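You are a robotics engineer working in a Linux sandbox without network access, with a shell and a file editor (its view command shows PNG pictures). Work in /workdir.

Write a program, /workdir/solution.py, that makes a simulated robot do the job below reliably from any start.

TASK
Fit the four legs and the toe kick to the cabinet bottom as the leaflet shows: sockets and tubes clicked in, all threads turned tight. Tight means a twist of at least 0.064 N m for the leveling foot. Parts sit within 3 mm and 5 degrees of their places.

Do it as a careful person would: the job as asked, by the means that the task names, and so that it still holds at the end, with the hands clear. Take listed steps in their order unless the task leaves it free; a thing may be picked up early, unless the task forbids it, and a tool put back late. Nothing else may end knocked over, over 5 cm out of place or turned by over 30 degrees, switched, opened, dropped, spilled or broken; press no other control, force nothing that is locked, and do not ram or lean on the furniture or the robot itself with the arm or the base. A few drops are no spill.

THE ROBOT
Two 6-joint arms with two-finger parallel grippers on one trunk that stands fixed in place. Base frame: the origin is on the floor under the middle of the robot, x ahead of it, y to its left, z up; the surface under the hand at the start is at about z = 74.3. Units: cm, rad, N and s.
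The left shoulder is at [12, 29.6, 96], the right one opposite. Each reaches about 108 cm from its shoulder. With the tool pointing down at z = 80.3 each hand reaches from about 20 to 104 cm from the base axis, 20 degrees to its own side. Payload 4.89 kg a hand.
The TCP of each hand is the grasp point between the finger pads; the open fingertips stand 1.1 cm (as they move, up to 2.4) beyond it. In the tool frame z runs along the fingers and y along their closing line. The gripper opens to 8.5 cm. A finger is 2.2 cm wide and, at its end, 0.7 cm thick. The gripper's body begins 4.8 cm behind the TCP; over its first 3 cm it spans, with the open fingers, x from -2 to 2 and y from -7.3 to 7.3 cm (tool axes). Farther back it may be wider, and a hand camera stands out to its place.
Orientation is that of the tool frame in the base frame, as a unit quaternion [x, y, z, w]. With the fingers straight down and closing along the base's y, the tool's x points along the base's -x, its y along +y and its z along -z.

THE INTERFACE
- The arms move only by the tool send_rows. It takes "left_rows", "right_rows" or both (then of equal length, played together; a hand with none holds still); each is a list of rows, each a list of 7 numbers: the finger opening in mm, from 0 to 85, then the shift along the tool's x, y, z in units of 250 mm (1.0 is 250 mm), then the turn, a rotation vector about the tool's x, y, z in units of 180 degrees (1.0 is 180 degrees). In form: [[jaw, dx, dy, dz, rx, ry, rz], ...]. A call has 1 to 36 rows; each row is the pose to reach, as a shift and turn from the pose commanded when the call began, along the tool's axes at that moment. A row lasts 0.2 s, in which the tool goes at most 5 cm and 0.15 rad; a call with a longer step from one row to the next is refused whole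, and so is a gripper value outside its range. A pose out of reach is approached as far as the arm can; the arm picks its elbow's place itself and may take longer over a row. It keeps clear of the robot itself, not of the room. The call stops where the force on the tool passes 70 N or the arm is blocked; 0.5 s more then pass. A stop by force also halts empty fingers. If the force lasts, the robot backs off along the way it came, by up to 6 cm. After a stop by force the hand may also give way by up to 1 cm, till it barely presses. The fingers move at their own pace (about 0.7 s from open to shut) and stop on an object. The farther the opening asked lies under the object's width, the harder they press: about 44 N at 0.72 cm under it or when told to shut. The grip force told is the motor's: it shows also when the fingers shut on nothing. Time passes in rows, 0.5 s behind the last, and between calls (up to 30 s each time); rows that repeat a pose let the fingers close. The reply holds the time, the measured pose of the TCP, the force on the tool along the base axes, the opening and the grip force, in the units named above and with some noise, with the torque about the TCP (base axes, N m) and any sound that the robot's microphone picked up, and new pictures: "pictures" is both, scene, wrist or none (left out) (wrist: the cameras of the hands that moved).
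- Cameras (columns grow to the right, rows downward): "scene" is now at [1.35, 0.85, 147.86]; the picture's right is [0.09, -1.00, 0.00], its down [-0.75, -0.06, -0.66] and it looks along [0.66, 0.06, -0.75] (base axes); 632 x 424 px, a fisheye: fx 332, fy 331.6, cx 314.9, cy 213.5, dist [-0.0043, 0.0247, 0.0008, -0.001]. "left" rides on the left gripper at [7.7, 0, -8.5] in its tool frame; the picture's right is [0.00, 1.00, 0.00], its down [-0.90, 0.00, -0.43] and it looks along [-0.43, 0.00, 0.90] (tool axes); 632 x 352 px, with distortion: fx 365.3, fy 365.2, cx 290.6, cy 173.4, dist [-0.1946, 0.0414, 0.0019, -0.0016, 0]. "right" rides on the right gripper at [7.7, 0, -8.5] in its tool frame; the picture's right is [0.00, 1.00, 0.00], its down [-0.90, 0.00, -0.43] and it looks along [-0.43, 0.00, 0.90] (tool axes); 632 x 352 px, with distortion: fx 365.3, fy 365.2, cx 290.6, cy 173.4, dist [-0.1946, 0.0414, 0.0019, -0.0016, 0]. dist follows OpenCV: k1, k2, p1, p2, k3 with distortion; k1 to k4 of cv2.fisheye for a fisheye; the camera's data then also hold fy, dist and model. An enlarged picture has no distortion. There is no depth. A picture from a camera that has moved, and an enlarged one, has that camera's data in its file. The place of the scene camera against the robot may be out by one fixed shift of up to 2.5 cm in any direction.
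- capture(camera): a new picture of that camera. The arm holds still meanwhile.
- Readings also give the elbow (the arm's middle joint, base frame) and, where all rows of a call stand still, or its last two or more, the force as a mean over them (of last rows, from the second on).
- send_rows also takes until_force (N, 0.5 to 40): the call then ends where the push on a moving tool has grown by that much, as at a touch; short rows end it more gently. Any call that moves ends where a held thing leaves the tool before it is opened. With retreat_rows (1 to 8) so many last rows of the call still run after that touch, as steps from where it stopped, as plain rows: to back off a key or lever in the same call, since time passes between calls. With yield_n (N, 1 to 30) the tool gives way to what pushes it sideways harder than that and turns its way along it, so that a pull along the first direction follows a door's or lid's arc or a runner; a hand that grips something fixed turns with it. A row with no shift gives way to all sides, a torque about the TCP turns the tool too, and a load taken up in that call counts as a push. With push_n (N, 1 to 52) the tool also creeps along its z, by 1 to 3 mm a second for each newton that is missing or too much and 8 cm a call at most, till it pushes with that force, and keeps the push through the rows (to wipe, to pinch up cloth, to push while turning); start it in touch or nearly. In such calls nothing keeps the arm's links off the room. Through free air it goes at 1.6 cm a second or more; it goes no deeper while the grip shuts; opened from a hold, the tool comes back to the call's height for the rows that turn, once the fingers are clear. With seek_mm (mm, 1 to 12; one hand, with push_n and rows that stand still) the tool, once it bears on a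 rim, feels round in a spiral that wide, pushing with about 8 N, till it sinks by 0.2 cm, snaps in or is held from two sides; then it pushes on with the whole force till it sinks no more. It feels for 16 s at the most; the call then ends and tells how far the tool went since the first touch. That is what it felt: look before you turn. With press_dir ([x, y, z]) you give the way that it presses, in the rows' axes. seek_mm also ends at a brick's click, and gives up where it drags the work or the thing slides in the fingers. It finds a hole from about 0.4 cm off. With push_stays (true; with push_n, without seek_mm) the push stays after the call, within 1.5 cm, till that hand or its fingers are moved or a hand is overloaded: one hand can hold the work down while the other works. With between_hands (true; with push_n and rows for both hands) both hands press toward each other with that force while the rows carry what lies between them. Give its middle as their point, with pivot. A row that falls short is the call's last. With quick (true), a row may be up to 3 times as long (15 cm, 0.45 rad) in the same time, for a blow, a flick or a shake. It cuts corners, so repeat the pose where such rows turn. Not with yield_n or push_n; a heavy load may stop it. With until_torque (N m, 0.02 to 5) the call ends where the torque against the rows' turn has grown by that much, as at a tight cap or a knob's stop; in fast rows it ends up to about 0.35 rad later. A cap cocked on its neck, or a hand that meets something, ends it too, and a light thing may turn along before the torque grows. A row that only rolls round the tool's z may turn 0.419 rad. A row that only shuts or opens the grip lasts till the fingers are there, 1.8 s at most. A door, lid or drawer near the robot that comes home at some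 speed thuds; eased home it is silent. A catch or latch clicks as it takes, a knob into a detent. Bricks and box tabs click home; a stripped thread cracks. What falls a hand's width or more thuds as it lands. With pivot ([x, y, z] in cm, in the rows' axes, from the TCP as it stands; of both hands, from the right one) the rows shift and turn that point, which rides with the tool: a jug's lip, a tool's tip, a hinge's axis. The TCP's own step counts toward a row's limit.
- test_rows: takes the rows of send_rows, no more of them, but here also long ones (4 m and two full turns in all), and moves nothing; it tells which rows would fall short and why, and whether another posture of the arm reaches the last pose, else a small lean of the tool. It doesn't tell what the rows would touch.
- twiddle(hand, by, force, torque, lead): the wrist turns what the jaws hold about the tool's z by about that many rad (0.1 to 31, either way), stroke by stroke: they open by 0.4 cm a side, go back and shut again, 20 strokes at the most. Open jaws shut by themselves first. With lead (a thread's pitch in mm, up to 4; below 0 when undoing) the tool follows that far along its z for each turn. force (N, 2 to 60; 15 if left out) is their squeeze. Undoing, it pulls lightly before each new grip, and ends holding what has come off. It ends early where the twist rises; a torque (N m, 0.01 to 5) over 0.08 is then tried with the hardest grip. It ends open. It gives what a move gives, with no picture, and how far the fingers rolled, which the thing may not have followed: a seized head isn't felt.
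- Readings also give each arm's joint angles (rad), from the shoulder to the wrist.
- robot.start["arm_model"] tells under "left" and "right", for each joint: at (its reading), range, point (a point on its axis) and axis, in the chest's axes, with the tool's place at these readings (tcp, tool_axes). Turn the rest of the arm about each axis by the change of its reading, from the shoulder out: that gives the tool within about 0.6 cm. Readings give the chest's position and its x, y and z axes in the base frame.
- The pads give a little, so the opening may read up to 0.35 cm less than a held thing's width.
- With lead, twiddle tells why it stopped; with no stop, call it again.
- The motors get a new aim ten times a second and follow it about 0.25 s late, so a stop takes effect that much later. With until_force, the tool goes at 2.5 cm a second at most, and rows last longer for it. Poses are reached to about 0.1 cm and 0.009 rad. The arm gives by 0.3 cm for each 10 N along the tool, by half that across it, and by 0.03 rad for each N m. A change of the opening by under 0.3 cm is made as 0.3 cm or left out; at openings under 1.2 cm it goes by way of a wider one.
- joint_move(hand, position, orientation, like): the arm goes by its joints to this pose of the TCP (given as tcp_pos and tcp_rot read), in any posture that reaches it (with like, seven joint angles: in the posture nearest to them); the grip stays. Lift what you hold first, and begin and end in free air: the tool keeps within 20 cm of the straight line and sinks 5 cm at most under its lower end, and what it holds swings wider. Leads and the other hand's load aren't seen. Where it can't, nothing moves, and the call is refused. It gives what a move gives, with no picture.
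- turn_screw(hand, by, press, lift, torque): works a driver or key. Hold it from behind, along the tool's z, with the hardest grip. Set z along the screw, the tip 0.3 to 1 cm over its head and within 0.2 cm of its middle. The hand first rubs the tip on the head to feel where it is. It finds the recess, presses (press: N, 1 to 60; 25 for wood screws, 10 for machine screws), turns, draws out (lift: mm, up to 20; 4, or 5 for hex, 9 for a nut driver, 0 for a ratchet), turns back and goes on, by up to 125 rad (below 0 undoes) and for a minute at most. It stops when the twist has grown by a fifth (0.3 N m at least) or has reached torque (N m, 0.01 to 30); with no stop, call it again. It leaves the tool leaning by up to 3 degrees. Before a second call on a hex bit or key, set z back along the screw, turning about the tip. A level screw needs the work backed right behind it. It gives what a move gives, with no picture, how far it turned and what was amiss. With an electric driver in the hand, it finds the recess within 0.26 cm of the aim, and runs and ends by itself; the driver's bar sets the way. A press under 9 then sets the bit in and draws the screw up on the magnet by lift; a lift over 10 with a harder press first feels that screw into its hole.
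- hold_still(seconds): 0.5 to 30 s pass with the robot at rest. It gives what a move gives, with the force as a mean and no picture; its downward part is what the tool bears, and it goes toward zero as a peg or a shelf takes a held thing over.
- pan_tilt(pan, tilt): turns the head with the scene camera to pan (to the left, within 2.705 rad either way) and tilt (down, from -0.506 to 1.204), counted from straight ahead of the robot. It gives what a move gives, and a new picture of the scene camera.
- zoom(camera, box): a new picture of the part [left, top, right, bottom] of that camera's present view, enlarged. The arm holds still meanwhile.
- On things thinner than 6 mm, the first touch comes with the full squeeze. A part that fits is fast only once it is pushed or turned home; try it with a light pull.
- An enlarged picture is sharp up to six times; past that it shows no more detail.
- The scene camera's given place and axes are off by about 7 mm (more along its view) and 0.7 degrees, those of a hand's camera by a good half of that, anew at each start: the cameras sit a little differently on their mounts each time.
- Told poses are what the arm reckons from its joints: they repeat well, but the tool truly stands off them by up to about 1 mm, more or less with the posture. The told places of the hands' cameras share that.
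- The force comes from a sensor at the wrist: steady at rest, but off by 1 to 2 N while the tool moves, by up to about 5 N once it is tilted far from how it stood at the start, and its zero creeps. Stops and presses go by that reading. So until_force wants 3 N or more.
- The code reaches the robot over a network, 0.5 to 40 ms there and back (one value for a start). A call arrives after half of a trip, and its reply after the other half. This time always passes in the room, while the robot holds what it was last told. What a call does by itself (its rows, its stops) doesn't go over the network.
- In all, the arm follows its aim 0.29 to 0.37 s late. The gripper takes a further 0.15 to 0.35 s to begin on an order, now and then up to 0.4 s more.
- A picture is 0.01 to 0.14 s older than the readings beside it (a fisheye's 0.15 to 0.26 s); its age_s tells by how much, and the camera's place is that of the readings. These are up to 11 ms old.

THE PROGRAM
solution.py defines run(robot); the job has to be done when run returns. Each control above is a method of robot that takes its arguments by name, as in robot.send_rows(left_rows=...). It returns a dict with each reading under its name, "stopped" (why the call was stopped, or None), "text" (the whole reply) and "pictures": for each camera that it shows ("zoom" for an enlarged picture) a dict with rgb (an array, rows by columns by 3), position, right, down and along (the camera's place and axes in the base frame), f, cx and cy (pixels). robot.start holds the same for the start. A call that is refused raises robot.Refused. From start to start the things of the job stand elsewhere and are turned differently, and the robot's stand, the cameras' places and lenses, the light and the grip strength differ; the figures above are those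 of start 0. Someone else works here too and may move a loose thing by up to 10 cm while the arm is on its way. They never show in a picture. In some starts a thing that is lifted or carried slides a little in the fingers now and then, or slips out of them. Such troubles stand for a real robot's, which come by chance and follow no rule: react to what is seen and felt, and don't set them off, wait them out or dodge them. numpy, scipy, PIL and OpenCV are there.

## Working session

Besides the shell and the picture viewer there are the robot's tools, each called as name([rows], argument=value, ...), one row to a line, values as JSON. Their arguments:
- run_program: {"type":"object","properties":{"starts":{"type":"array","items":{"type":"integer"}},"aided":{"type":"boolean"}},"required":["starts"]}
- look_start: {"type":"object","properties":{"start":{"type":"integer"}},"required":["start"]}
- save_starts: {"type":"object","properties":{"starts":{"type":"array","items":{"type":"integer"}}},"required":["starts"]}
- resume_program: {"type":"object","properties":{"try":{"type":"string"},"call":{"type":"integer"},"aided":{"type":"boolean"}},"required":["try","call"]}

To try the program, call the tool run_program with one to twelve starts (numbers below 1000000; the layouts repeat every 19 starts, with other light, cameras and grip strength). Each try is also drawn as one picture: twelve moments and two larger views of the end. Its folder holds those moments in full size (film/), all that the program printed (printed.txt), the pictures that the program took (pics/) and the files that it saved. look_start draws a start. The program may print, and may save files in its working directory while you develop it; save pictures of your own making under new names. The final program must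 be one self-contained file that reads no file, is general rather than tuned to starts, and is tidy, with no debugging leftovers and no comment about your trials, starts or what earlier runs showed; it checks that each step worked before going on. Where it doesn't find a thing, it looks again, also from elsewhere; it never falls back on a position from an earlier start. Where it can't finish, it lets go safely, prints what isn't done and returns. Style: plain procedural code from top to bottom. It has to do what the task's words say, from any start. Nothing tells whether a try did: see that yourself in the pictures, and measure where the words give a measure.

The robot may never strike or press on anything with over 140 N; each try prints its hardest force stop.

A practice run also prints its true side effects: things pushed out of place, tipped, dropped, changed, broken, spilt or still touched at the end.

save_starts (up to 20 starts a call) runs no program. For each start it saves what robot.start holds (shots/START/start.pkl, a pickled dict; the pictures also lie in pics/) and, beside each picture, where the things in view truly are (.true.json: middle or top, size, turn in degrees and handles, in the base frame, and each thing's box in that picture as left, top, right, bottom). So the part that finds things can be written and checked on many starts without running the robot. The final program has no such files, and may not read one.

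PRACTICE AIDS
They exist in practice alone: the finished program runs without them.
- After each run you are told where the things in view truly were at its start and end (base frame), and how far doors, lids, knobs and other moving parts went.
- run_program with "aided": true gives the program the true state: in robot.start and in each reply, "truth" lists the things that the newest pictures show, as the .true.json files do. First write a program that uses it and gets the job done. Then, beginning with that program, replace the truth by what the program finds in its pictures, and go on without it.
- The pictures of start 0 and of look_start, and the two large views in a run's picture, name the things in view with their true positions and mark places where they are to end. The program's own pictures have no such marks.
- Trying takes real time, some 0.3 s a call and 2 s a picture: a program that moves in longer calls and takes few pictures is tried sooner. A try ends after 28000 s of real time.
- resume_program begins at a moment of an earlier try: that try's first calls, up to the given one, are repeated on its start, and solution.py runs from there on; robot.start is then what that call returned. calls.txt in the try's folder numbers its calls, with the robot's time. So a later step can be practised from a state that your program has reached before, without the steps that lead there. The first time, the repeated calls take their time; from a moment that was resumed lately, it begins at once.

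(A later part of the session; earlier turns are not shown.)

```bash
cd /workdir && cat src/p6.py src/p7.py; cat devwrap.py
```

```text
# ---------------------------------------------------------------- the toe kick

def find_board(picture, point, radius, level):
    """The standing board, with its brackets on the side on which they are seen, or else the far one."""
    board = find_flat(picture, "board", OUTLINES["board"], level + 10, point, radius)
    if board is None:
        return None
    half_turn = pose(rotation=turn(Z, PI))
    if apply(inverse(board), picture["pose"][:3, 3])[0] < 0:
        board = board @ half_turn
    light = colour_masks(picture)["light"]
    brackets, face = (light[silhouette(picture, pieces, board) > 0] for pieces in (BRACKETS, SHAPE["board"]))
    return board if len(brackets) and np.median(brackets) < 0.6 * np.median(face) else board @ half_turn


def measure_clip(hand, leg):
    """Look at a clip from the front; gives how far it is turned from its place."""
    head = apply(state["panel"], [leg[0] - 3, leg[1], 4])
    picture = look(hand, around(head, 1), 22, like=pose(head, tool_rotation(yaw_of(state["panel"]))), without=(None, leg))
    measure_panel(picture, leg)
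    picture = hide(picture, [cylinder(1.7, 4.4, 9.4), cylinder(2.52, 9.5, 10.9)], seat("clip", leg, 0), 0.05)
    evidence = (2 * colour_masks(picture)["blue"] - 1) * ~picture["hidden"]
    turns = [seat("clip", leg) @ pose(rotation=turn(Z, angle)) for angle in circle_angles(72)]
    guess = max(turns, key=lambda frame: evidence[silhouette(picture, SHAPE["clip"], frame) > 0].sum())
    clip, share = fit(OUTLINES["clip"], guess, [picture], [0.05, 0.05, 0.2, 1e-3, 1e-3, 0.3], guess[:3, 3])
    if share < 0.5:
        raise Failed("a clip is not seen in its place")
    angle = yaw_of(inverse(state["panel"]) @ clip)
    state["fitted"]["clip", leg] = pose([*leg, SEATED["clip"]], turn(Z, angle))
    return angle


def align_clip(hand, leg):
    """Turn a clip by its head till that points to the front."""
    for _ in range(4):
        angle = measure_clip(hand, leg)
        if abs(angle) < 0.1:
            return
        rotation = tool_rotation(0, 0.45)
        pinch = pose([-3.5, 0, 0.7] - rotation[:, 2] * fingertip(1.6), rotation)
        start, end = (seat("clip", leg) @ pose(rotation=turn(Z, yaw)) @ pinch for yaw in (angle, 0))
        state["opening"][hand] = 3.6
        travel(hand, start @ pose(-5 * Z), within=0.1)
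        if not move(hand, start, stride=0.4, until_force=6):
            set_fingers(hand, 1.4)
            axis = seat("clip", leg)[:3, 3]
            move(hand, *(turned(start, turn(Z, -share * angle), axis) for share in np.linspace(0.1, 1, 10)), until_force=8)
            set_fingers(hand, 3.6)
        go(hand, tool(hand) @ pose(-5 * Z))
    raise Failed("a clip can't be turned to the front")


def board_seat(height=0.0, ahead=0.0, twist=0.0):
    return state["panel"] @ pose([FRONT_LEGS[0][0] - BOARD_AHEAD - ahead, 0, height], turn(Z, twist))


def take_board():
    if state["board"] is None:
        raise Failed("the toe kick is not to be found")
    top = apply(state["board"], 10 * Z)
    hand = nearest_hand(top)
    picture = look(hand, around(top, 0.3) + Z, 28, like=pose(top, tool_rotation(wrapped(yaw_of(state["board"]), PI))))
    board = find_board(picture, top, 12, state["board"][2, 3])
    if board is None:
        raise Failed("the toe kick is not where it was")
    options = pose(7.6 * Z, tool_rotation(np.array([-PI / 2, PI / 2])))
    grasp = options[(strain(hand, board @ options, 5) + strain(hand, board_seat() @ options, 5)).argmin()]
    state["board"] = board
    pick(hand, "board", board, grasp, 4, 1.2)
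    state["board"] = None
    lift(hand, 3, stride=1)
    return hand


def seen_board(picture, place):
    """The board's pose as a picture from the front shows it, within the plane of a pose near it."""
    top = apply(place, 10 * Z)
    fits = [fit(OUTLINES["board"], shifted(turned(place, turn(place[:3, 0], swing), top), -drop * Z), [picture],
                [0.01, 0.01, 1, 0.1, 1e-4, 1e-4], top, 0.6, place[:3, :3]) for swing in np.arange(-3, 4) * 0.06 for drop in range(5)]
    board, share = max(fits, key=lambda result: result[1] - 0.05 * board_gap(result[0], place))
    if share < 0.35:
        raise Failed("the toe kick is not seen where it should be")
    shifts = np.arange(-50, 51) * 0.04
    ends = block([-0.6], (-14, 14), np.linspace(0.6, 9.4, 32)) + shifts[:, None, None] * Y
    inner, outer = (sample(np.log(picture["rgb"] + 10), project(picture, apply(board, ends + side * Y))) for side in (-0.12, 0.12))
    contrasts = length((inner - outer).reshape(len(shifts), 2, 4, 8, 3).mean(3)).mean(2) + 1e-3
    return board @ pose(shifts[(1 / contrasts).sum(1).argmin()] * Y)


def board_gap(first, second):
    """How far apart the brackets are in two poses of the board."""
    brackets = [[1, leg[1], 3.5] for leg in FRONT_LEGS]
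    return length(apply(first, brackets) - apply(second, brackets)).max()


def hang_board(hand):
    """Lower the board's brackets over the clips' heads, aiming a little differently each time."""
    held = state["held"]
    grasped = held["pose"]
    travel(hand, board_seat(7, 2) @ inverse(grasped))
    for ahead, twist in ((0.14, 0), (0.28, 0), (0, 0), (0.14, 0.012), (0.14, -0.012), (0.42, 0), (-0.14, 0)):
        seen = seen_board(scene_picture(board_seat(10)[:3, 3], 22), tool(hand) @ held["pose"])
        held["pose"] = inverse(tool(hand)) @ seen if board_gap(seen, tool(hand) @ grasped) > 0.35 else grasped
        go(hand, board_seat(4, ahead, twist) @ inverse(held["pose"]), within=0.05, stride=0.6)
        lift(hand, -4.5, stride=0.2, until_force=6)
        height = (tool(hand) @ held["pose"])[2, 3] - state["panel"][2, 3]
        if height < 0.45:
            return
        lift(hand, 5 - height, stride=0.3, until_force=10)
    raise Failed("the toe kick doesn't slide onto the clips")


def stand_board(hand):
    """Put the board back in its stand."""
    travel(hand, shifted(state["stand"], 7 * Z) @ inverse(state["held"]["pose"]), within=0.1)
    lift(hand, -7.5, stride=0.3, until_force=6)
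    state["board"] = state["stand"]
    let_go(hand)


def fit_board():
    if state["board"] is not None and length(state["board"][:3, 3] - board_seat()[:3, 3]) < 5:
        stand_board(take_board())
    for leg in FRONT_LEGS:
        align_clip("right", leg)
    hand = take_board()
    hang_board(hand)
    let_go(hand, rise=6)
    state["board"] = board_seat()
    park(hand)
    picture = scene_picture(board_seat(5)[:3, 3], 22)
    measure_panel(hide(picture, SHAPE["board"], board_seat(), 0.5), (0, 0))
    if board_gap(seen_board(picture, board_seat()), board_seat()) > 0.42:
        raise Failed("the toe kick didn't stay in its place")


# ---------------------------------------------------------------- the job

def put_aside(hand, kind):
    """Lay the held thing on a free spot; one that is stuck is left where it is."""
    frame = tool(hand) @ state["held"]["pose"]
    if lift(hand, max(state["panel"][2, 3] + 12 - bottom_of(kind, frame), 0.1), stride=0.5, until_force=15):
        let_go(hand)
    elif kind == "board":
        stand_board(hand)
    else:
        lay_down(hand, staging_places(kind, LAYINGS[kind][0]), staging_places(kind, -state["held"]["pose"][2, :3]))


def free_hands():
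    """Put down what is held, and draw the hands up and out of the way."""
    if state["held"]:
        put_aside(state["held"]["hand"], state["held"]["kind"])
    for hand in HANDS:
        if not state["parked"][hand]:
            lift(hand, 4, stride=0.5, until_force=15)
            park(hand)


def persist(step, *arguments):
    """Do a step; after a mishap look at everything anew and try it again."""
    for attempt in range(6):
        try:
            if attempt:
                free_hands()
                survey()
            return step(*arguments)
        except Failed as trouble:
            print(f"Trouble: {trouble}")
    raise Failed("a step failed six times")


def install(kind, leg, fitting):
    if (kind, leg) in state["fitted"]:
        tighten_again(leg)
    else:
        fitting(fetch(kind, leg), kind, leg)
    state["fitted"][kind, leg] = pose([*leg, SEATED[kind]])


def finish():
    """Clear the hands away; a thing that can't be put aside is lowered where it is."""
    for _ in range(3):
        try:
            return free_hands()
        except Failed as trouble:
            print(f"Trouble: {trouble}")
    if state["held"]:
        hand = state["held"]["hand"]
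        lift(hand, state["table"] - tool(hand)[2, 3], stride=0.5, until_force=5)
        let_go(hand, rise=20)


def run(robot):
    state.update(robot=robot, reading=robot.start, snapped=False, held=None,
                 opening={hand: 8.5 for hand in HANDS}, parked={hand: True for hand in HANDS},
                 mount={camera: np.eye(4) for camera in HANDS + ("scene",)}, table=74.0,
                 room=None, panel=None, holder=None, board=None, stand=None, walls=[], loose=[], fitted={})
    state["failed grasps"] = []
    steps = [(kind, install, kind, leg, fitting) for kind, legs, fitting in (
        ("socket", LEGS, click_in), ("tube", LEGS, click_in), ("clip", FRONT_LEGS, slide_on), ("foot", LEGS, screw_in))
        for leg in legs] + [("toe kick", fit_board)]
    try:
        prepare()
        while steps:
            persist(*steps[0][1:])
            steps.pop(0)
        print("The legs and the toe kick are fitted.")
    except Failed as trouble:
        print(f"Giving up, since {trouble}. Not done: {', '.join(step[0] for step in steps)}.")
    finish()


# ================================================================ development aids
import pickle, time, base64, traceback, zlib
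np.set_printoptions(precision=2, suppress=True, linewidth=200)
DEV = {"calls": 0, "truth": [], "pics": 0, "log": open("dev.txt", "w"), "t0": time.process_time()}
NAMES = {'leg socket': 'socket', 'leg tube': 'tube', 'toe kick clip': 'clip', 'leveling foot': 'foot', 'toe kick board': 'board', 'cabinet bottom panel': 'panel'}

def log(*a):
    print("[%d t%.0f]" % (DEV["calls"], state["reading"]["time_s"]), *a, file=DEV["log"], flush=True)

def print(*a, _print=print, **k):
    _print(*a, **k)
    if "file" not in k: log("PRINT", *a)

def snapshot_state():
    keep = {k: v for k, v in state.items() if k not in ("robot",)}
    keep["reading"] = {k: v for k, v in state["reading"].items() if k != "pictures"}
    keep["truth"] = DEV["truth"]
    keep["head"] = dict(state["head"], rgb=np.zeros(state["head"]["rgb"].shape, np.uint8))
    return keep

def save_state(tag):
    with open("states.pkl", "ab") as f:
        pickle.dump((DEV["calls"], tag, zlib.compress(pickle.dumps(snapshot_state()))), f)

def wrap(name, before=None, after=None):
    inner = globals()[name]
    def outer(*a, **k):
        if before: before(*a, **k)
        r = inner(*a, **k)
        if after: after(r, *a, **k)
        return r
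    globals()[name] = outer

def after_command(r, name, **k):
    DEV["calls"] += 1
    if r.get("truth"): DEV["truth"] = r["truth"]
    extra = [l[:170] for l in r["text"].split("\n") if l and ("out of reach" in l or "short" in l or not l.startswith(("left", "right", "chest", "head pan", "time_s", "stops so far", "hardest press")))]
    opts = {x: (v if x != "press_dir" else "") for x, v in k.items() if not x.endswith("_rows")}
    hand = k.get("hand") or ("left" if "left_rows" in k else "right")
    if name in ("send_rows", "twiddle") and (opts or extra or DEV.get("all")):
        log("   ", name, hand[0], opts, np.array(r[hand + "_tcp_pos"]), "F", r[hand + "_ft_force"], "T", r[hand + "_torque"], "w", r[hand + "_width"], [e.replace("; the commanded pose is now the measured one", "") for e in extra])
wrap("command", after=after_command)

def truth_error(kind, F):
    v = VERTICES[kind]; c = apply(F, (v.min(0) + v.max(0)) / 2 if kind != "panel" else [0, 0, -0.9])
    T = [t for t in DEV["truth"] if NAMES.get(t["name"]) == kind]
    tilt = math.degrees(math.acos(np.clip(F[2, 2], -1, 1)))
    if not T: return "%s tilt%.0f" % (c, tilt)
    t = min(T, key=lambda t: length(c - t["centre"]))
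    return "%s err%s tilt%.0f/%s yaw%.1f/%s" % (c, c - t["centre"], tilt, t["tilt"], math.degrees(yaw_of(F)), t["yaw"])

def overlay(picture, items, tag):
    im = (255 * (picture["rgb"][:, :, ::-1].clip(0, 255) / 255.) ** 0.7).astype(np.uint8).copy()
    for outlines, F, text in items:
        for pieces, _, facing in outlines:
            if facing is not None and unit(picture["pose"][:3, 3] - F[:3, 3]) @ F[:3, :3] @ facing < 0.25: continue
            for u in outline_samples(picture, pieces, F)[1]:
                cv2.circle(im, tuple(np.round(u * 8).astype(int)), 4, (0, 255, 0), -1, cv2.LINE_AA, 3)
        if text:
            u = project(picture, F[:3, 3]); cv2.putText(im, text, (int(u[0]) - 20, int(u[1])), 0, 0.45, (0, 255, 255), 1)
    cv2.imwrite("o%04d_%s.jpg" % (DEV["calls"], tag), im)

def after_find(found, picture):
    overlay(picture, [(OUTLINES[p["kind"]], p["pose"], "%.2f" % p["score"]) for p in found], "parts")
    for p in found:
        if picture["camera"] == "scene" or p["sight"] > 0.8: log("  saw", picture["camera"], p["kind"], "%.2f s%.2f" % (p["score"], p["sight"]), truth_error(p["kind"], p["pose"]))
wrap("find_parts", after=after_find)
wrap("note_parts", before=lambda p: save_state("note"))
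wrap("choose", after=lambda plan, *a: log("plan", a, plan.get("hand"), "%.1f" % plan["cost"], "STAGE" if plan.get("stage") is not None else "", middle_of(a[0], plan["part"]["pose"]), plan["part"]["seen by"], "grasp tilt %.2f" % math.acos(np.clip(-plan["grasp"][2, 2], -1, 1)) if "grasp" in plan else ""))
wrap("pick", after=lambda r, hand, *a: log("picked", tool(hand)[:3, 3], "w", reading(hand, "width")))

def before_held(picture):
    save_state("held"); DEV["prior"] = state["held"]["pose"]
def after_held(r, picture):
    h = state["held"]; F = tool(h["hand"]) @ h["pose"]; d = inverse(DEV["prior"]) @ h["pose"]
    log("held", h["kind"], "share %.2f" % share_on_edges(OUTLINES[h["kind"]], F, picture), "moved", d[:3, 3], (rotation_vector(d[:3, :3]) * 57.3).round(1), truth_error(h["kind"], F))
    DEV["held"] = (picture, OUTLINES[h["kind"]], F)
    overlay(picture, [(OUTLINES[h["kind"]], F, "")], "held")
wrap("measure_held", before_held, after_held)

def after_panel(r, picture, leg):
    log("panel share %.2f" % share_on_edges(assembly_outlines(), state["panel"], picture), "moved", state["panel"][:3, 3] - DEV["P"][:3, 3], "%.4f" % (yaw_of(state["panel"]) - yaw_of(DEV["P"])), truth_error("panel", state["panel"]))
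    overlay(picture, [(assembly_outlines(), state["panel"], "")], "panel")
wrap("measure_panel", lambda p, leg: DEV.update(P=state["panel"]), after_panel)
wrap("calibrate", after=lambda r, *a: log("calibrated", r[0][:3, 3], rotation_vector(r[0][:3, :3]) * 100, truth_error("panel", r[1])))
wrap("prepare", after=lambda r: log("prepared: table %.2f" % state["table"], "holder", state["holder"] is not None, "board", state["board"] is not None, "walls", [(w[[0, 4]].mean(0)[:2].round().tolist(), round(w[:, 2].max())) for w in state["walls"]]))
wrap("install", before=lambda kind, leg, *a: (save_state("install"), log("======== install", kind, leg, "cpu %.0f" % (time.process_time() - DEV["t0"]))))
wrap("enter", after=lambda goal, hand, *a: log("entered: off goal", tool(hand)[:3, 3] - goal[:3, 3]))
wrap("let_go", before=lambda hand, **k: log("let go at", (tool(hand) @ state["held"]["pose"])[:3, 3] - state["panel"][:3, 3]))

wrap("drag_out", before=lambda p: log("DRAG", truth_error(p["kind"], p["pose"])))
wrap("felt_height", after=lambda r, *a: log("felt height %.2f" % r))
wrap("measure_clip", after=lambda r, *a: log("clip angle %.3f" % r, truth_error("clip", seat("clip", a[1]) @ pose(rotation=turn(Z, r)))))
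def after_seen(r, picture, place):
    d = inverse(place) @ r; log("board seen", d[:3, 3], "%.3f gap %.2f" % (rotation_vector(d[:3, :3])[0], board_gap(r, place)), truth_error("board", r))
wrap("seen_board", after=after_seen)
wrap("fit_board", before=lambda: (save_state("install"), log("======== board")))
wrap("survey", after=lambda r: log("survey", truth_error("panel", state["panel"]), "".join(sorted(p["kind"][0] for p in state["loose"]))))

RESUME = None
_run = run
def run(robot):
    try:
        if RESUME:
            global prepare, install
            real_install = install
            def prepare():
                state.update(pickle.loads(zlib.decompress(base64.b64decode(RESUME))), reading=robot.start)
            def install(kind, leg, *a):
                if (kind, leg) not in state["fitted"]: real_install(kind, leg, *a)
        _run(robot)
    except BaseException:
        print(traceback.format_exc()[-900:])
    print("END calls", DEV["calls"], "time", state["reading"]["time_s"], "cpu %.0f" % (time.process_time() - DEV["t0"]), "fitted", len(state["fitted"]))
```

run_program(starts=[100,101,102,103,104,105,106,107,108,109,110,111])

```text
start 100: the program ran to its end; ended at 1223 s after 415 calls; force stops 0; side effects: none; picture: runs/032_start100/film.png
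truly, at the start (base frame, cm): toe kick clip middle [47.9, -22.9, 75.2], turned -166.0 degrees; toe kick clip middle [61.4, -40.9, 75.2], turned -141.0 degrees; toe kick board middle [76.4, -21.5, 79.5], turned -90.0 degrees; leg socket middle [70.6, 63.5, 75.8], turned 79.0 degrees; leg tube middle [52.1, 37.4, 75.7], turned 29.0 degrees; leveling foot middle [50.2, -38.4, 75.7], turned -121.0 degrees; leg socket middle [65.8, 32.7, 75.8], turned 107.0 degrees; leg tube middle [84.8, 12.7, 75.7], turned 78.0 degrees; leveling foot middle [70.0, -39.3, 75.7], turned -11.0 degrees; leg socket middle [80.6, 52.8, 75.8], turned -139.0 degrees; leg tube middle [85.2, 30.3, 75.7], turned -75.0 degrees; leveling foot middle [70.2, -16.9, 75.7], turned 34.0 degrees; leg socket middle [84.6, 41.6, 75.8], turned 35.0 degrees; leg tube middle [53.3, 47.5, 75.7], turned -131.0 degrees; leveling foot middle [86.4, -27.1, 75.7], turned -175.0 degrees; cabinet bottom panel middle [66.5, 11.0, 75.2], turned -90.0 degrees
truly, at the end (base frame, cm): toe kick clip middle [60.5, 20.8, 79.9], turned -90.0 degrees; toe kick clip middle [60.4, 1.2, 79.9], turned -91.0 degrees; toe kick board middle [57.1, 11.1, 81.1], turned -90.0 degrees; leg socket middle [61.3, 1.2, 77.0], turned 1.0 degrees; leg tube middle [61.3, 1.2, 81.2], turned -155.0 degrees; leveling foot middle [61.3, 1.2, 85.3], turned 106.0 degrees; leg socket middle [75.7, 1.2, 77.0], turned 90.0 degrees; leg tube middle [75.7, 20.8, 81.2], turned -147.0 degrees; leveling foot middle [75.7, 1.2, 85.3], turned -145.0 degrees; leg socket middle [75.7, 20.8, 77.0], turned 180.0 degrees; leg tube middle [75.7, 1.2, 81.2], turned 162.0 degrees; leveling foot middle [75.7, 20.8, 85.3], turned -113.0 degrees; leg socket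 middle [61.3, 20.8, 77.0], turned 0.0 degrees; leg tube middle [61.3, 20.8, 81.2], turned 174.0 degrees; leveling foot middle [61.3, 20.8, 85.3], turned 56.0 degrees
The legs and the toe kick are fitted.

start 101: the program ran to its end; ended at 1223 s after 399 calls; force stops 0; side effects: none; picture: runs/032_start101/film.png
truly, at the start (base frame, cm): toe kick clip middle [69.8, -39.9, 75.2], turned -42.0 degrees; toe kick board middle [86.4, -31.5, 79.5], turned -90.0 degrees; leg socket middle [76.8, 49.5, 75.8], turned 151.0 degrees; leg tube middle [85.7, 40.3, 75.7], turned -66.0 degrees; leveling foot middle [60.0, -23.1, 75.7], turned 100.0 degrees; leg socket middle [108.6, 25.2, 75.8], turned -156.0 degrees; leg tube middle [95.7, 24.7, 75.7], turned 34.0 degrees; leveling foot middle [78.6, -21.2, 75.7], turned 27.0 degrees; leg socket middle [68.2, 22.2, 75.8], turned -166.0 degrees; leg tube middle [84.1, 29.4, 75.7], turned 56.0 degrees; leveling foot middle [93.4, -22.1, 75.7], turned 121.0 degrees; leg socket middle [74.4, 35.8, 75.8], turned 49.0 degrees; leg tube middle [63.0, 41.3, 75.7], turned 75.0 degrees; leveling foot middle [78.9, -32.4, 75.7], turned -168.0 degrees; cabinet bottom panel middle [76.5, 1.0, 75.2], turned -90.0 degrees
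truly, at the end (base frame, cm): toe kick clip middle [70.5, -8.7, 79.9], turned -90.0 degrees; toe kick clip middle [70.5, 10.9, 79.9], turned -90.0 degrees; toe kick board middle [67.3, 1.1, 81.1], turned -90.0 degrees; leg socket middle [71.3, -8.7, 77.0], turned 89.0 degrees; leg tube middle [71.3, 10.9, 81.2], turned 175.0 degrees; leveling foot middle [85.7, 10.8, 85.3], turned -56.0 degrees; leg socket middle [71.3, 10.9, 77.0], turned -180.0 degrees; leg tube middle [71.3, -8.7, 81.2], turned 144.0 degrees; leveling foot middle [71.3, 10.9, 85.3], turned -121.0 degrees; leg socket middle [85.7, -8.8, 77.0], turned 179.0 degrees; leg tube middle [85.7, 10.8, 81.2], turned 172.0 degrees; leveling foot middle [71.3, -8.7, 85.3], turned -36.0 degrees; leg socket middle [85.7, 10.8, 77.0], turned 0.0 degrees; leg tube middle [85.7, -8.8, 81.2], turned 159.0 degrees; leveling foot middle [85.7, -8.8, 85.3], turned 41.0 degrees
The legs and the toe kick are fitted.

start 102: the program ran to its end; ended at 1403 s after 514 calls; force stops 0; side effects: none; picture: runs/032_start102/film.png
truly, at the start (base frame, cm): toe kick clip middle [76.8, -46.0, 75.2], turned 175.0 degrees; toe kick clip middle [85.5, -34.1, 75.2], turned -164.0 degrees; toe kick board middle [91.4, -31.5, 79.5], turned -90.0 degrees; leg socket middle [73.9, 22.9, 75.8], turned 50.0 degrees; leg tube middle [85.5, 30.5, 75.7], turned 17.0 degrees; leveling foot middle [63.8, -20.6, 75.7], turned -30.0 degrees; leg socket middle [75.2, 31.9, 75.8], turned -105.0 degrees; leg tube middle [84.7, 22.9, 75.7], turned -157.0 degrees; leveling foot middle [85.2, -26.0, 75.7], turned -164.0 degrees; leg socket middle [85.7, 39.6, 75.8], turned -27.0 degrees; leg tube middle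 [104.6, 23.2, 75.7], turned 119.0 degrees; leveling foot middle [71.0, -18.0, 75.7], turned -175.0 degrees; leg socket middle [100.6, 47.8, 75.8], turned 168.0 degrees; leg tube middle [68.9, 44.2, 75.7], turned -128.0 degrees; leveling foot middle [64.3, -35.9, 76.5], turned 138.0 degrees; cabinet bottom panel middle [81.5, 1.0, 75.2], turned -90.0 degrees
truly, at the end (base frame, cm): toe kick clip middle [75.4, -8.8, 79.9], turned -89.0 degrees; toe kick clip middle [75.3, 10.8, 79.9], turned -89.0 degrees; toe kick board middle [72.0, 0.9, 81.1], turned -89.0 degrees; leg socket middle [76.2, 10.8, 77.0], turned 1.0 degrees; leg tube middle [90.8, -8.7, 81.2], turned 159.0 degrees; leveling foot middle [90.8, -8.7, 85.3], turned 170.0 degrees; leg socket middle [76.4, -8.8, 77.0], turned -89.0 degrees; leg tube middle [90.6, 10.9, 81.2], turned 159.0 degrees; leveling foot middle [90.6, 10.9, 85.3], turned 68.0 degrees; leg socket middle [90.6, 10.9, 77.0], turned -90.0 degrees; leg tube middle [76.2, 10.8, 81.2], turned -179.0 degrees; leveling foot middle [76.2, 10.8, 85.3], turned -74.0 degrees; leg socket middle [90.8, -8.7, 77.0], turned 91.0 degrees; leg tube middle [76.4, -8.8, 81.2], turned 143.0 degrees; leveling foot middle [76.4, -8.8, 85.3], turned 19.0 degrees
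Trouble: the fingers missed the socket
The legs and the toe kick are fitted.

start 103: the program ran to its end; ended at 1352 s after 468 calls; force stops 0; side effects: none; picture: runs/032_start103/film.png
truly, at the start (base frame, cm): toe kick clip middle [86.4, -36.9, 75.2], turned 109.0 degrees; toe kick clip middle [76.0, -36.3, 75.2], turned 177.0 degrees; toe kick board middle [86.4, -16.5, 79.5], turned -90.0 degrees; leg socket middle [83.4, 63.9, 75.8], turned -149.0 degrees; leg tube middle [95.7, 19.7, 75.7], turned 62.0 degrees; leveling foot middle [64.4, -7.4, 76.7], turned -90.0 degrees; leg socket middle [68.3, 49.8, 75.8], turned 76.0 degrees; leg tube middle [59.1, 31.8, 75.7], turned 60.0 degrees; leveling foot middle [66.2, -20.2, 75.7], turned 27.0 degrees; leg socket middle [68.8, 37.8, 75.8], turned 24.0 degrees; leg tube middle [78.9, 47.8, 75.7], turned -40.0 degrees; leveling foot middle [80.3, -5.7, 75.7], turned -29.0 degrees; leg socket middle [95.1, 45.1, 75.8], turned -50.0 degrees; leg tube middle [85.1, 39.8, 75.7], turned 40.0 degrees; cabinet bottom panel middle [76.5, 16.0, 75.2], turned -90.0 degrees
truly, at the end (base frame, cm): toe kick clip middle [70.3, 25.9, 79.9], turned -90.0 degrees; toe kick clip middle [70.4, 6.2, 79.9], turned -91.0 degrees; toe kick board middle [67.0, 16.1, 81.1], turned -89.0 degrees; leg socket middle [85.7, 6.3, 77.0], turned -180.0 degrees; leg tube middle [85.7, 6.3, 81.2], turned 157.0 degrees; leveling foot middle [71.3, 6.2, 85.3], turned 116.0 degrees; leg socket middle [85.6, 25.9, 77.0], turned 91.0 degrees; leg tube middle [71.3, 6.2, 81.2], turned 158.0 degrees; leveling foot middle [85.6, 25.9, 85.3], turned -41.0 degrees; leg socket middle [71.2, 25.8, 77.0], turned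 1.0 degrees; leg tube middle [85.6, 25.9, 81.2], turned 177.0 degrees; leveling foot middle [85.7, 6.3, 85.3], turned 175.0 degrees; leg socket middle [71.3, 6.2, 77.0], turned -89.0 degrees; leg tube middle [71.2, 25.8, 81.2], turned 18.0 degrees; leveling foot middle [71.2, 25.8, 85.3], turned -53.0 degrees
The legs and the toe kick are fitted.

start 104: the program ran to its end; ended at 1517 s after 532 calls; force stops 0; side effects: none; picture: runs/032_start104/film.png
truly, at the start (base frame, cm): toe kick clip middle [65.8, -23.9, 75.2], turned 88.0 degrees; toe kick clip middle [68.6, -35.1, 75.2], turned 24.0 degrees; toe kick board middle [91.4, -16.5, 79.5], turned -90.0 degrees; leg socket middle [67.6, 63.5, 75.8], turned 99.0 degrees; leg tube middle [67.0, 40.1, 75.7], turned -10.0 degrees; leveling foot middle [69.4, -7.4, 76.7], turned -90.0 degrees; leg socket middle [69.6, 53.1, 75.8], turned -96.0 degrees; leg tube middle [77.1, 66.1, 75.7], turned -159.0 degrees; leveling foot middle [78.2, -22.7, 75.7], turned -76.0 degrees; leg socket middle [88.3, 52.4, 75.8], turned 164.0 degrees; leg tube middle [80.4, 39.6, 75.7], turned 107.0 degrees; leveling foot middle [61.8, 1.2, 75.7], turned 71.0 degrees; leg socket middle [103.1, 38.6, 75.8], turned 91.0 degrees; leg tube middle [105.6, 55.6, 75.7], turned 83.0 degrees; leveling foot middle [83.9, -10.6, 75.7], turned 64.0 degrees; cabinet bottom panel middle [81.5, 16.0, 75.2], turned -90.0 degrees
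truly, at the end (base frame, cm): toe kick clip middle [75.5, 25.7, 79.9], turned -91.0 degrees; toe kick clip middle [75.4, 6.1, 79.9], turned -91.0 degrees; toe kick board middle [72.2, 16.1, 81.1], turned -90.0 degrees; leg socket middle [90.7, 6.1, 77.0], turned 1.0 degrees; leg tube middle [90.7, 25.7, 81.2], turned -178.0 degrees; leveling foot middle [76.3, 25.7, 85.3], turned 133.0 degrees; leg socket middle [76.3, 25.7, 77.0], turned 0.0 degrees; leg tube middle [76.3, 6.1, 81.2], turned 153.0 degrees; leveling foot middle [76.3, 6.1, 85.3], turned 120.0 degrees; leg socket middle [90.7, 25.7, 77.0], turned 180.0 degrees; leg tube middle [90.7, 6.1, 81.2], turned 171.0 degrees; leveling foot middle [90.7, 25.7, 85.3], turned -61.0 degrees; leg socket middle [76.3, 6.1, 77.0], turned 90.0 degrees; leg tube middle [76.3, 25.7, 81.2], turned -143.0 degrees; leveling foot middle [90.7, 6.1, 85.3], turned -123.0 degrees
Trouble: the socket slipped from the grip
The legs and the toe kick are fitted.

start 105: the program ran to its end; ended at 1492 s after 521 calls; force stops 0; side effects: none; picture: runs/032_start105/film.png
truly, at the start (base frame, cm): toe kick clip middle [78.8, -48.2, 75.2], turned 89.0 degrees; toe kick board middle [91.4, -36.5, 79.5], turned -90.0 degrees; leg socket middle [72.0, 21.9, 75.8], turned 11.0 degrees; leg tube middle [79.8, 23.5, 75.7], turned 77.0 degrees; leveling foot middle [69.8, -42.8, 75.7], turned 88.0 degrees; leg socket middle [75.3, 39.8, 75.8], turned 172.0 degrees; leg tube middle [84.2, 39.9, 75.7], turned -72.0 degrees; leveling foot middle [103.6, -28.4, 75.7], turned 159.0 degrees; leg socket middle [63.5, 8.2, 75.8], turned 88.0 degrees; leg tube middle [81.1, 14.2, 75.7], turned -13.0 degrees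; leveling foot middle [85.2, -25.1, 75.7], turned 19.0 degrees; leg socket middle [93.6, 17.4, 75.8], turned -55.0 degrees; leg tube middle [100.7, 21.4, 75.7], turned 70.0 degrees; leveling foot middle [72.7, -56.2, 75.7], turned 54.0 degrees; cabinet bottom panel middle [81.5, -4.0, 75.2], turned -90.0 degrees
truly, at the end (base frame, cm): toe kick clip middle [75.4, 5.7, 79.9], turned -90.0 degrees; toe kick clip middle [75.4, -13.9, 79.9], turned -90.0 degrees; toe kick board middle [72.0, -4.1, 81.1], turned -90.0 degrees; leg socket middle [90.7, 5.7, 77.0], turned -1.0 degrees; leg tube middle [90.7, -13.9, 81.2], turned 152.0 degrees; leveling foot middle [90.7, -13.9, 85.3], turned -50.0 degrees; leg socket middle [76.3, -13.8, 77.0], turned 90.0 degrees; leg tube middle [76.3, 5.8, 81.2], turned -150.0 degrees; leveling foot middle [76.3, 5.8, 85.3], turned -36.0 degrees; leg socket middle [90.7, -13.9, 77.0], turned 91.0 degrees; leg tube middle [90.7, 5.7, 81.2], turned -161.0 degrees; leveling foot middle [90.7, 5.7, 85.3], turned -124.0 degrees; leg socket middle [76.3, 5.8, 77.0], turned -90.0 degrees; leg tube middle [76.3, -13.8, 81.2], turned 136.0 degrees; leveling foot middle [76.3, -13.8, 85.3], turned -82.0 degrees
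The legs and the toe kick are fitted.

start 106: the program ran to its end; ended at 1191 s after 407 calls; force stops 0; side effects: none; picture: runs/032_start106/film.png
truly, at the start (base frame, cm): toe kick clip middle [65.7, -28.3, 75.2], turned -80.0 degrees; toe kick board middle [76.4, -21.5, 79.5], turned -90.0 degrees; leg socket middle [79.4, 35.8, 75.8], turned 85.0 degrees; leg tube middle [56.6, 34.2, 75.7], turned 115.0 degrees; leveling foot middle [55.6, -30.1, 75.7], turned -112.0 degrees; leg socket middle [56.7, 44.9, 75.8], turned 132.0 degrees; leg tube middle [85.2, 13.8, 75.7], turned -123.0 degrees; leveling foot middle [70.2, -11.4, 75.7], turned 179.0 degrees; leg socket middle [63.4, 57.3, 75.8], turned -165.0 degrees; leg tube middle [86.1, 51.4, 75.7], turned 29.0 degrees; leveling foot middle [69.2, -38.3, 75.7], turned 162.0 degrees; leg socket middle [78.7, 60.8, 75.8], turned 92.0 degrees; leg tube middle [72.6, 48.9, 75.7], turned 86.0 degrees; leveling foot middle [58.0, -40.9, 75.7], turned 34.0 degrees; cabinet bottom panel middle [66.5, 11.0, 75.2], turned -90.0 degrees
truly, at the end (base frame, cm): toe kick clip middle [59.5, 20.6, 79.9], turned -88.0 degrees; toe kick clip middle [59.9, 0.9, 79.9], turned -89.0 degrees; toe kick board middle [56.4, 10.6, 81.1], turned -89.0 degrees; leg socket middle [74.9, 20.9, 77.0], turned 92.0 degrees; leg tube middle [60.9, 1.0, 81.2], turned 160.0 degrees; leveling foot middle [74.9, 20.9, 85.3], turned 121.0 degrees; leg socket middle [75.3, 1.3, 77.0], turned 91.0 degrees; leg tube middle [75.3, 1.3, 81.2], turned 143.0 degrees; leveling foot middle [60.9, 1.0, 85.3], turned 22.0 degrees; leg socket middle [60.9, 1.0, 77.0], turned 91.0 degrees; leg tube middle [74.9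, 20.9, 81.2], turned 179.0 degrees; leveling foot middle [75.3, 1.3, 85.3], turned 24.0 degrees; leg socket middle [60.5, 20.6, 77.0], turned 91.0 degrees; leg tube middle [60.5, 20.6, 81.2], turned 168.0 degrees; leveling foot middle [60.5, 20.6, 85.3], turned -85.0 degrees
The legs and the toe kick are fitted.

start 107: the program ran to its end; ended at 1392 s after 490 calls; force stops 0; side effects: none; picture: runs/032_start107/film.png
truly, at the start (base frame, cm): toe kick clip middle [75.6, -41.2, 75.2], turned 96.0 degrees; toe kick clip middle [97.7, -21.8, 75.2], turned -155.0 degrees; toe kick board middle [91.4, -31.5, 79.5], turned -90.0 degrees; leg socket middle [79.8, 48.8, 75.8], turned -58.0 degrees; leg tube middle [85.3, 25.5, 75.7], turned -32.0 degrees; leveling foot middle [61.5, -13.3, 75.7], turned -126.0 degrees; leg socket middle [65.9, 29.2, 75.8], turned 21.0 degrees; leg tube middle [75.7, 34.5, 75.7], turned -21.0 degrees; leveling foot middle [64.7, -28.9, 75.7], turned -32.0 degrees; leg socket middle [75.0, 22.8, 75.8], turned 92.0 degrees; leg tube middle [100.9, 16.3, 75.7], turned 112.0 degrees; leveling foot middle [81.9, -21.4, 75.7], turned -84.0 degrees; leg socket middle [98.5, 34.3, 75.8], turned 168.0 degrees; leg tube middle [87.2, 37.7, 75.7], turned 53.0 degrees; leveling foot middle [82.2, -51.8, 75.7], turned 175.0 degrees; cabinet bottom panel middle [81.5, 1.0, 75.2], turned -90.0 degrees
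truly, at the end (base frame, cm): toe kick clip middle [75.1, -9.0, 79.9], turned -90.0 degrees; toe kick clip middle [74.9, 10.6, 79.9], turned -89.0 degrees; toe kick board middle [71.6, 0.7, 81.1], turned -89.0 degrees; leg socket middle [90.1, 10.8, 77.0], turned -89.0 degrees; leg tube middle [90.1, 10.8, 81.2], turned 165.0 degrees; leveling foot middle [90.1, 10.8, 85.3], turned 85.0 degrees; leg socket middle [75.7, 10.6, 77.0], turned 1.0 degrees; leg tube middle [75.9, -9.0, 81.2], turned 146.0 degrees; leveling foot middle [75.9, -9.0, 85.3], turned -177.0 degrees; leg socket middle [90.3, -8.8, 77.0], turned 90.0 degrees; leg tube middle [75.7, 10.6, 81.2], turned 151.0 degrees; leveling foot middle [75.7, 10.6, 85.3], turned 90.0 degrees; leg socket middle [75.9, -9.0, 77.0], turned -179.0 degrees; leg tube middle [90.3, -8.8, 81.2], turned 163.0 degrees; leveling foot middle [90.3, -8.8, 85.3], turned 38.0 degrees
Trouble: no clip could be taken up
The legs and the toe kick are fitted.

start 108: the program ran to its end; ended at 1297 s after 434 calls; force stops 0; side effects: none; picture: runs/032_start108/film.png
truly, at the start (base frame, cm): toe kick clip middle [51.1, -35.2, 75.2], turned 176.0 degrees; toe kick clip middle [77.8, -9.1, 75.2], turned -157.0 degrees; toe kick board middle [71.4, -16.5, 79.5], turned -90.0 degrees; leg socket middle [52.2, 47.2, 75.8], turned 165.0 degrees; leg tube middle [80.0, 39.7, 75.7], turned 62.0 degrees; leveling foot middle [62.7, -31.6, 75.7], turned 21.0 degrees; leg socket middle [48.5, 37.3, 75.8], turned -93.0 degrees; leg tube middle [46.1, 60.8, 75.7], turned -96.0 degrees; leveling foot middle [65.7, -18.8, 75.7], turned -67.0 degrees; leg socket middle [56.6, 58.7, 75.8], turned 91.0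 degrees; leg tube middle [85.7, 52.9, 75.7], turned -119.0 degrees; leveling foot middle [60.6, -2.5, 75.7], turned -13.0 degrees; leg socket middle [66.4, 69.4, 75.8], turned 100.0 degrees; leg tube middle [71.3, 49.8, 75.7], turned 85.0 degrees; leveling foot middle [49.2, -23.4, 75.7], turned -53.0 degrees; cabinet bottom panel middle [61.5, 16.0, 75.2], turned -90.0 degrees
truly, at the end (base frame, cm): toe kick clip middle [55.4, 6.2, 79.9], turned -90.0 degrees; toe kick clip middle [55.4, 25.8, 79.9], turned -90.0 degrees; toe kick board middle [52.1, 16.0, 81.1], turned -90.0 degrees; leg socket middle [70.6, 6.2, 77.0], turned 89.0 degrees; leg tube middle [70.6, 6.2, 81.2], turned 159.0 degrees; leveling foot middle [56.2, 6.2, 85.3], turned -110.0 degrees; leg socket middle [56.2, 6.2, 77.0], turned -90.0 degrees; leg tube middle [70.7, 25.8, 81.2], turned 156.0 degrees; leveling foot middle [70.6, 6.2, 85.3], turned 144.0 degrees; leg socket middle [56.3, 25.8, 77.0], turned 90.0 degrees; leg tube middle [56.3, 25.8, 81.2], turned -84.0 degrees; leveling foot middle [56.3, 25.8, 85.3], turned 138.0 degrees; leg socket middle [70.7, 25.8, 77.0], turned 90.0 degrees; leg tube middle [56.2, 6.2, 81.2], turned 131.0 degrees; leveling foot middle [70.7, 25.8, 85.3], turned -173.0 degrees
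Trouble: the fingers missed the socket
Trouble: the tube slipped from the grip
The legs and the toe kick are fitted.

start 109: the program ran to its end; ended at 1175 s after 405 calls; force stops 0; side effects: none; picture: runs/032_start109/film.png
truly, at the start (base frame, cm): toe kick clip middle [63.7, -46.5, 75.2], turned -84.0 degrees; toe kick clip middle [50.1, -34.2, 75.2], turned 54.0 degrees; toe kick board middle [76.4, -26.5, 79.5], turned -90.0 degrees; leg socket middle [55.1, 36.9, 75.8], turned -1.0 degrees; leg tube middle [69.6, 33.6, 75.7], turned -73.0 degrees; leveling foot middle [52.1, -13.0, 75.7], turned -13.0 degrees; leg socket middle [70.3, 43.4, 75.8], turned -154.0 degrees; leg tube middle [84.5, 44.9, 75.7], turned -54.0 degrees; leveling foot middle [83.1, -30.3, 75.7], turned -20.0 degrees; leg socket middle [89.3, 37.2, 75.8], turned 82.0 degrees; leg tube middle [74.2, 57.0, 75.7], turned -86.0 degrees; leveling foot middle [68.4, -16.2, 75.7], turned 69.0 degrees; leg socket middle [80.5, 31.6, 75.8], turned 95.0 degrees; leg tube middle [84.2, 51.3, 75.7], turned 2.0 degrees; leveling foot middle [64.3, -29.9, 75.7], turned 159.0 degrees; cabinet bottom panel middle [66.5, 6.0, 75.2], turned -90.0 degrees
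truly, at the end (base frame, cm): toe kick clip middle [60.4, -3.8, 79.9], turned -90.0 degrees; toe kick clip middle [60.4, 15.8, 79.9], turned -90.0 degrees; toe kick board middle [57.1, 6.1, 81.1], turned -90.0 degrees; leg socket middle [61.3, -3.8, 77.0], turned 0.0 degrees; leg tube middle [75.7, -3.8, 81.2], turned 154.0 degrees; leveling foot middle [75.7, 15.8, 85.3], turned 130.0 degrees; leg socket middle [61.3, 15.8, 77.0], turned 180.0 degrees; leg tube middle [75.7, 15.8, 81.2], turned 149.0 degrees; leveling foot middle [61.3, 15.8, 85.3], turned 123.0 degrees; leg socket middle [75.7, 15.8, 77.0], turned 90.0 degrees; leg tube middle [61.3, 15.8, 81.2], turned 145.0 degrees; leveling foot middle [75.7, -3.8, 85.3], turned -94.0 degrees; leg socket middle [75.7, -3.8, 77.0], turned 90.0 degrees; leg tube middle [61.3, -3.8, 81.2], turned 143.0 degrees; leveling foot middle [61.3, -3.8, 85.3], turned 21.0 degrees
The legs and the toe kick are fitted.

start 110: the program ran to its end; ended at 1165 s after 389 calls; force stops 0; side effects: none; picture: runs/032_start110/film.png
truly, at the start (base frame, cm): toe kick clip middle [67.2, -47.1, 75.2], turned -68.0 degrees; toe kick clip middle [49.7, -39.1, 75.2], turned 44.0 degrees; toe kick board middle [76.4, -26.5, 79.5], turned -90.0 degrees; leg socket middle [68.2, 35.4, 75.8], turned 71.0 degrees; leg tube middle [73.6, 46.0, 75.7], turned 58.0 degrees; leveling foot middle [49.3, -18.7, 75.7], turned 80.0 degrees; leg socket middle [48.1, 30.6, 75.8], turned 0.0 degrees; leg tube middle [56.3, 32.1, 75.7], turned -148.0 degrees; leveling foot middle [59.3, -33.9, 75.7], turned -127.0 degrees; leg socket middle [84.5, 57.3, 75.8], turned 132.0 degrees; leg tube middle [73.1, 27.6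, 75.7], turned 170.0 degrees; leveling foot middle [70.3, -17.0, 75.7], turned -161.0 degrees; leg socket middle [83.5, 39.2, 75.8], turned 173.0 degrees; leg tube middle [52.5, 45.4, 75.7], turned -142.0 degrees; leveling foot middle [69.4, -26.0, 75.7], turned -23.0 degrees; cabinet bottom panel middle [66.5, 6.0, 75.2], turned -90.0 degrees
truly, at the end (base frame, cm): toe kick clip middle [60.4, -3.8, 79.9], turned -88.0 degrees; toe kick clip middle [60.3, 15.8, 79.9], turned -89.0 degrees; toe kick board middle [57.0, 6.0, 81.1], turned -90.0 degrees; leg socket middle [75.7, -3.7, 77.0], turned 91.0 degrees; leg tube middle [75.7, -3.7, 81.2], turned 164.0 degrees; leveling foot middle [75.6, 15.9, 85.3], turned -64.0 degrees; leg socket middle [61.3, -3.8, 77.0], turned -1.0 degrees; leg tube middle [75.6, 15.9, 81.2], turned 162.0 degrees; leveling foot middle [61.2, 15.8, 85.3], turned 110.0 degrees; leg socket middle [61.2, 15.8, 77.0], turned 90.0 degrees; leg tube middle [61.2, 15.8, 81.2], turned 171.0 degrees; leveling foot middle [61.3, -3.8, 85.3], turned 45.0 degrees; leg socket middle [75.6, 15.9, 77.0], turned -179.0 degrees; leg tube middle [61.3, -3.8, 81.2], turned 151.0 degrees; leveling foot middle [75.7, -3.7, 85.3], turned -176.0 degrees
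The legs and the toe kick are fitted.

start 111: the program ran to its end; ended at 1237 s after 415 calls; force stops 0; side effects: none; picture: runs/032_start111/film.png
truly, at the start (base frame, cm): toe kick clip middle [56.7, -22.6, 75.2], turned 86.0 degrees; toe kick clip middle [72.4, -19.9, 75.2], turned 149.0 degrees; toe kick board middle [81.4, -16.5, 79.5], turned -90.0 degrees; leg socket middle [90.6, 35.5, 75.8], turned 174.0 degrees; leg tube middle [91.9, 15.3, 75.7], turned -86.0 degrees; leveling foot middle [72.4, -6.4, 75.7], turned -42.0 degrees; leg socket middle [86.9, 45.7, 75.8], turned 43.0 degrees; leg tube middle [76.2, 41.9, 75.7], turned 102.0 degrees; leveling foot middle [59.8, -35.7, 75.7], turned 8.0 degrees; leg socket middle [89.5, 63.1, 75.8], turned 135.0 degrees; leg tube middle [57.5, 48.2, 75.7], turned -128.0 degrees; leveling foot middle [92.3, -10.5, 75.7], turned 86.0 degrees; leg socket middle [61.4, 59.1, 75.8], turned 113.0 degrees; leg tube middle [68.1, 40.0, 75.7], turned -52.0 degrees; leveling foot middle [92.5, 0.8, 75.7], turned 121.0 degrees; cabinet bottom panel middle [71.5, 16.0, 75.2], turned -90.0 degrees
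truly, at the end (base frame, cm): toe kick clip middle [65.4, 6.3, 79.9], turned -91.0 degrees; toe kick clip middle [65.4, 25.9, 79.9], turned -90.0 degrees; toe kick board middle [62.1, 16.1, 81.1], turned -90.0 degrees; leg socket middle [80.6, 6.2, 77.0], turned 180.0 degrees; leg tube middle [80.6, 6.2, 81.2], turned 148.0 degrees; leveling foot middle [66.3, 25.9, 85.3], turned 157.0 degrees; leg socket middle [66.3, 25.9, 77.0], turned 0.0 degrees; leg tube middle [80.7, 25.8, 81.2], turned -175.0 degrees; leveling foot middle [80.7, 25.8, 85.3], turned -110.0 degrees; leg socket middle [66.2, 6.3, 77.0], turned 90.0 degrees; leg tube middle [66.2, 6.3, 81.2], turned 155.0 degrees; leveling foot middle [66.2, 6.3, 85.3], turned -73.0 degrees; leg socket middle [80.7, 25.8, 77.0], turned 90.0 degrees; leg tube middle [66.3, 25.9, 81.2], turned 177.0 degrees; leveling foot middle [80.6, 6.2, 85.3], turned -48.0 degrees
The legs and the toe kick are fitted.
```

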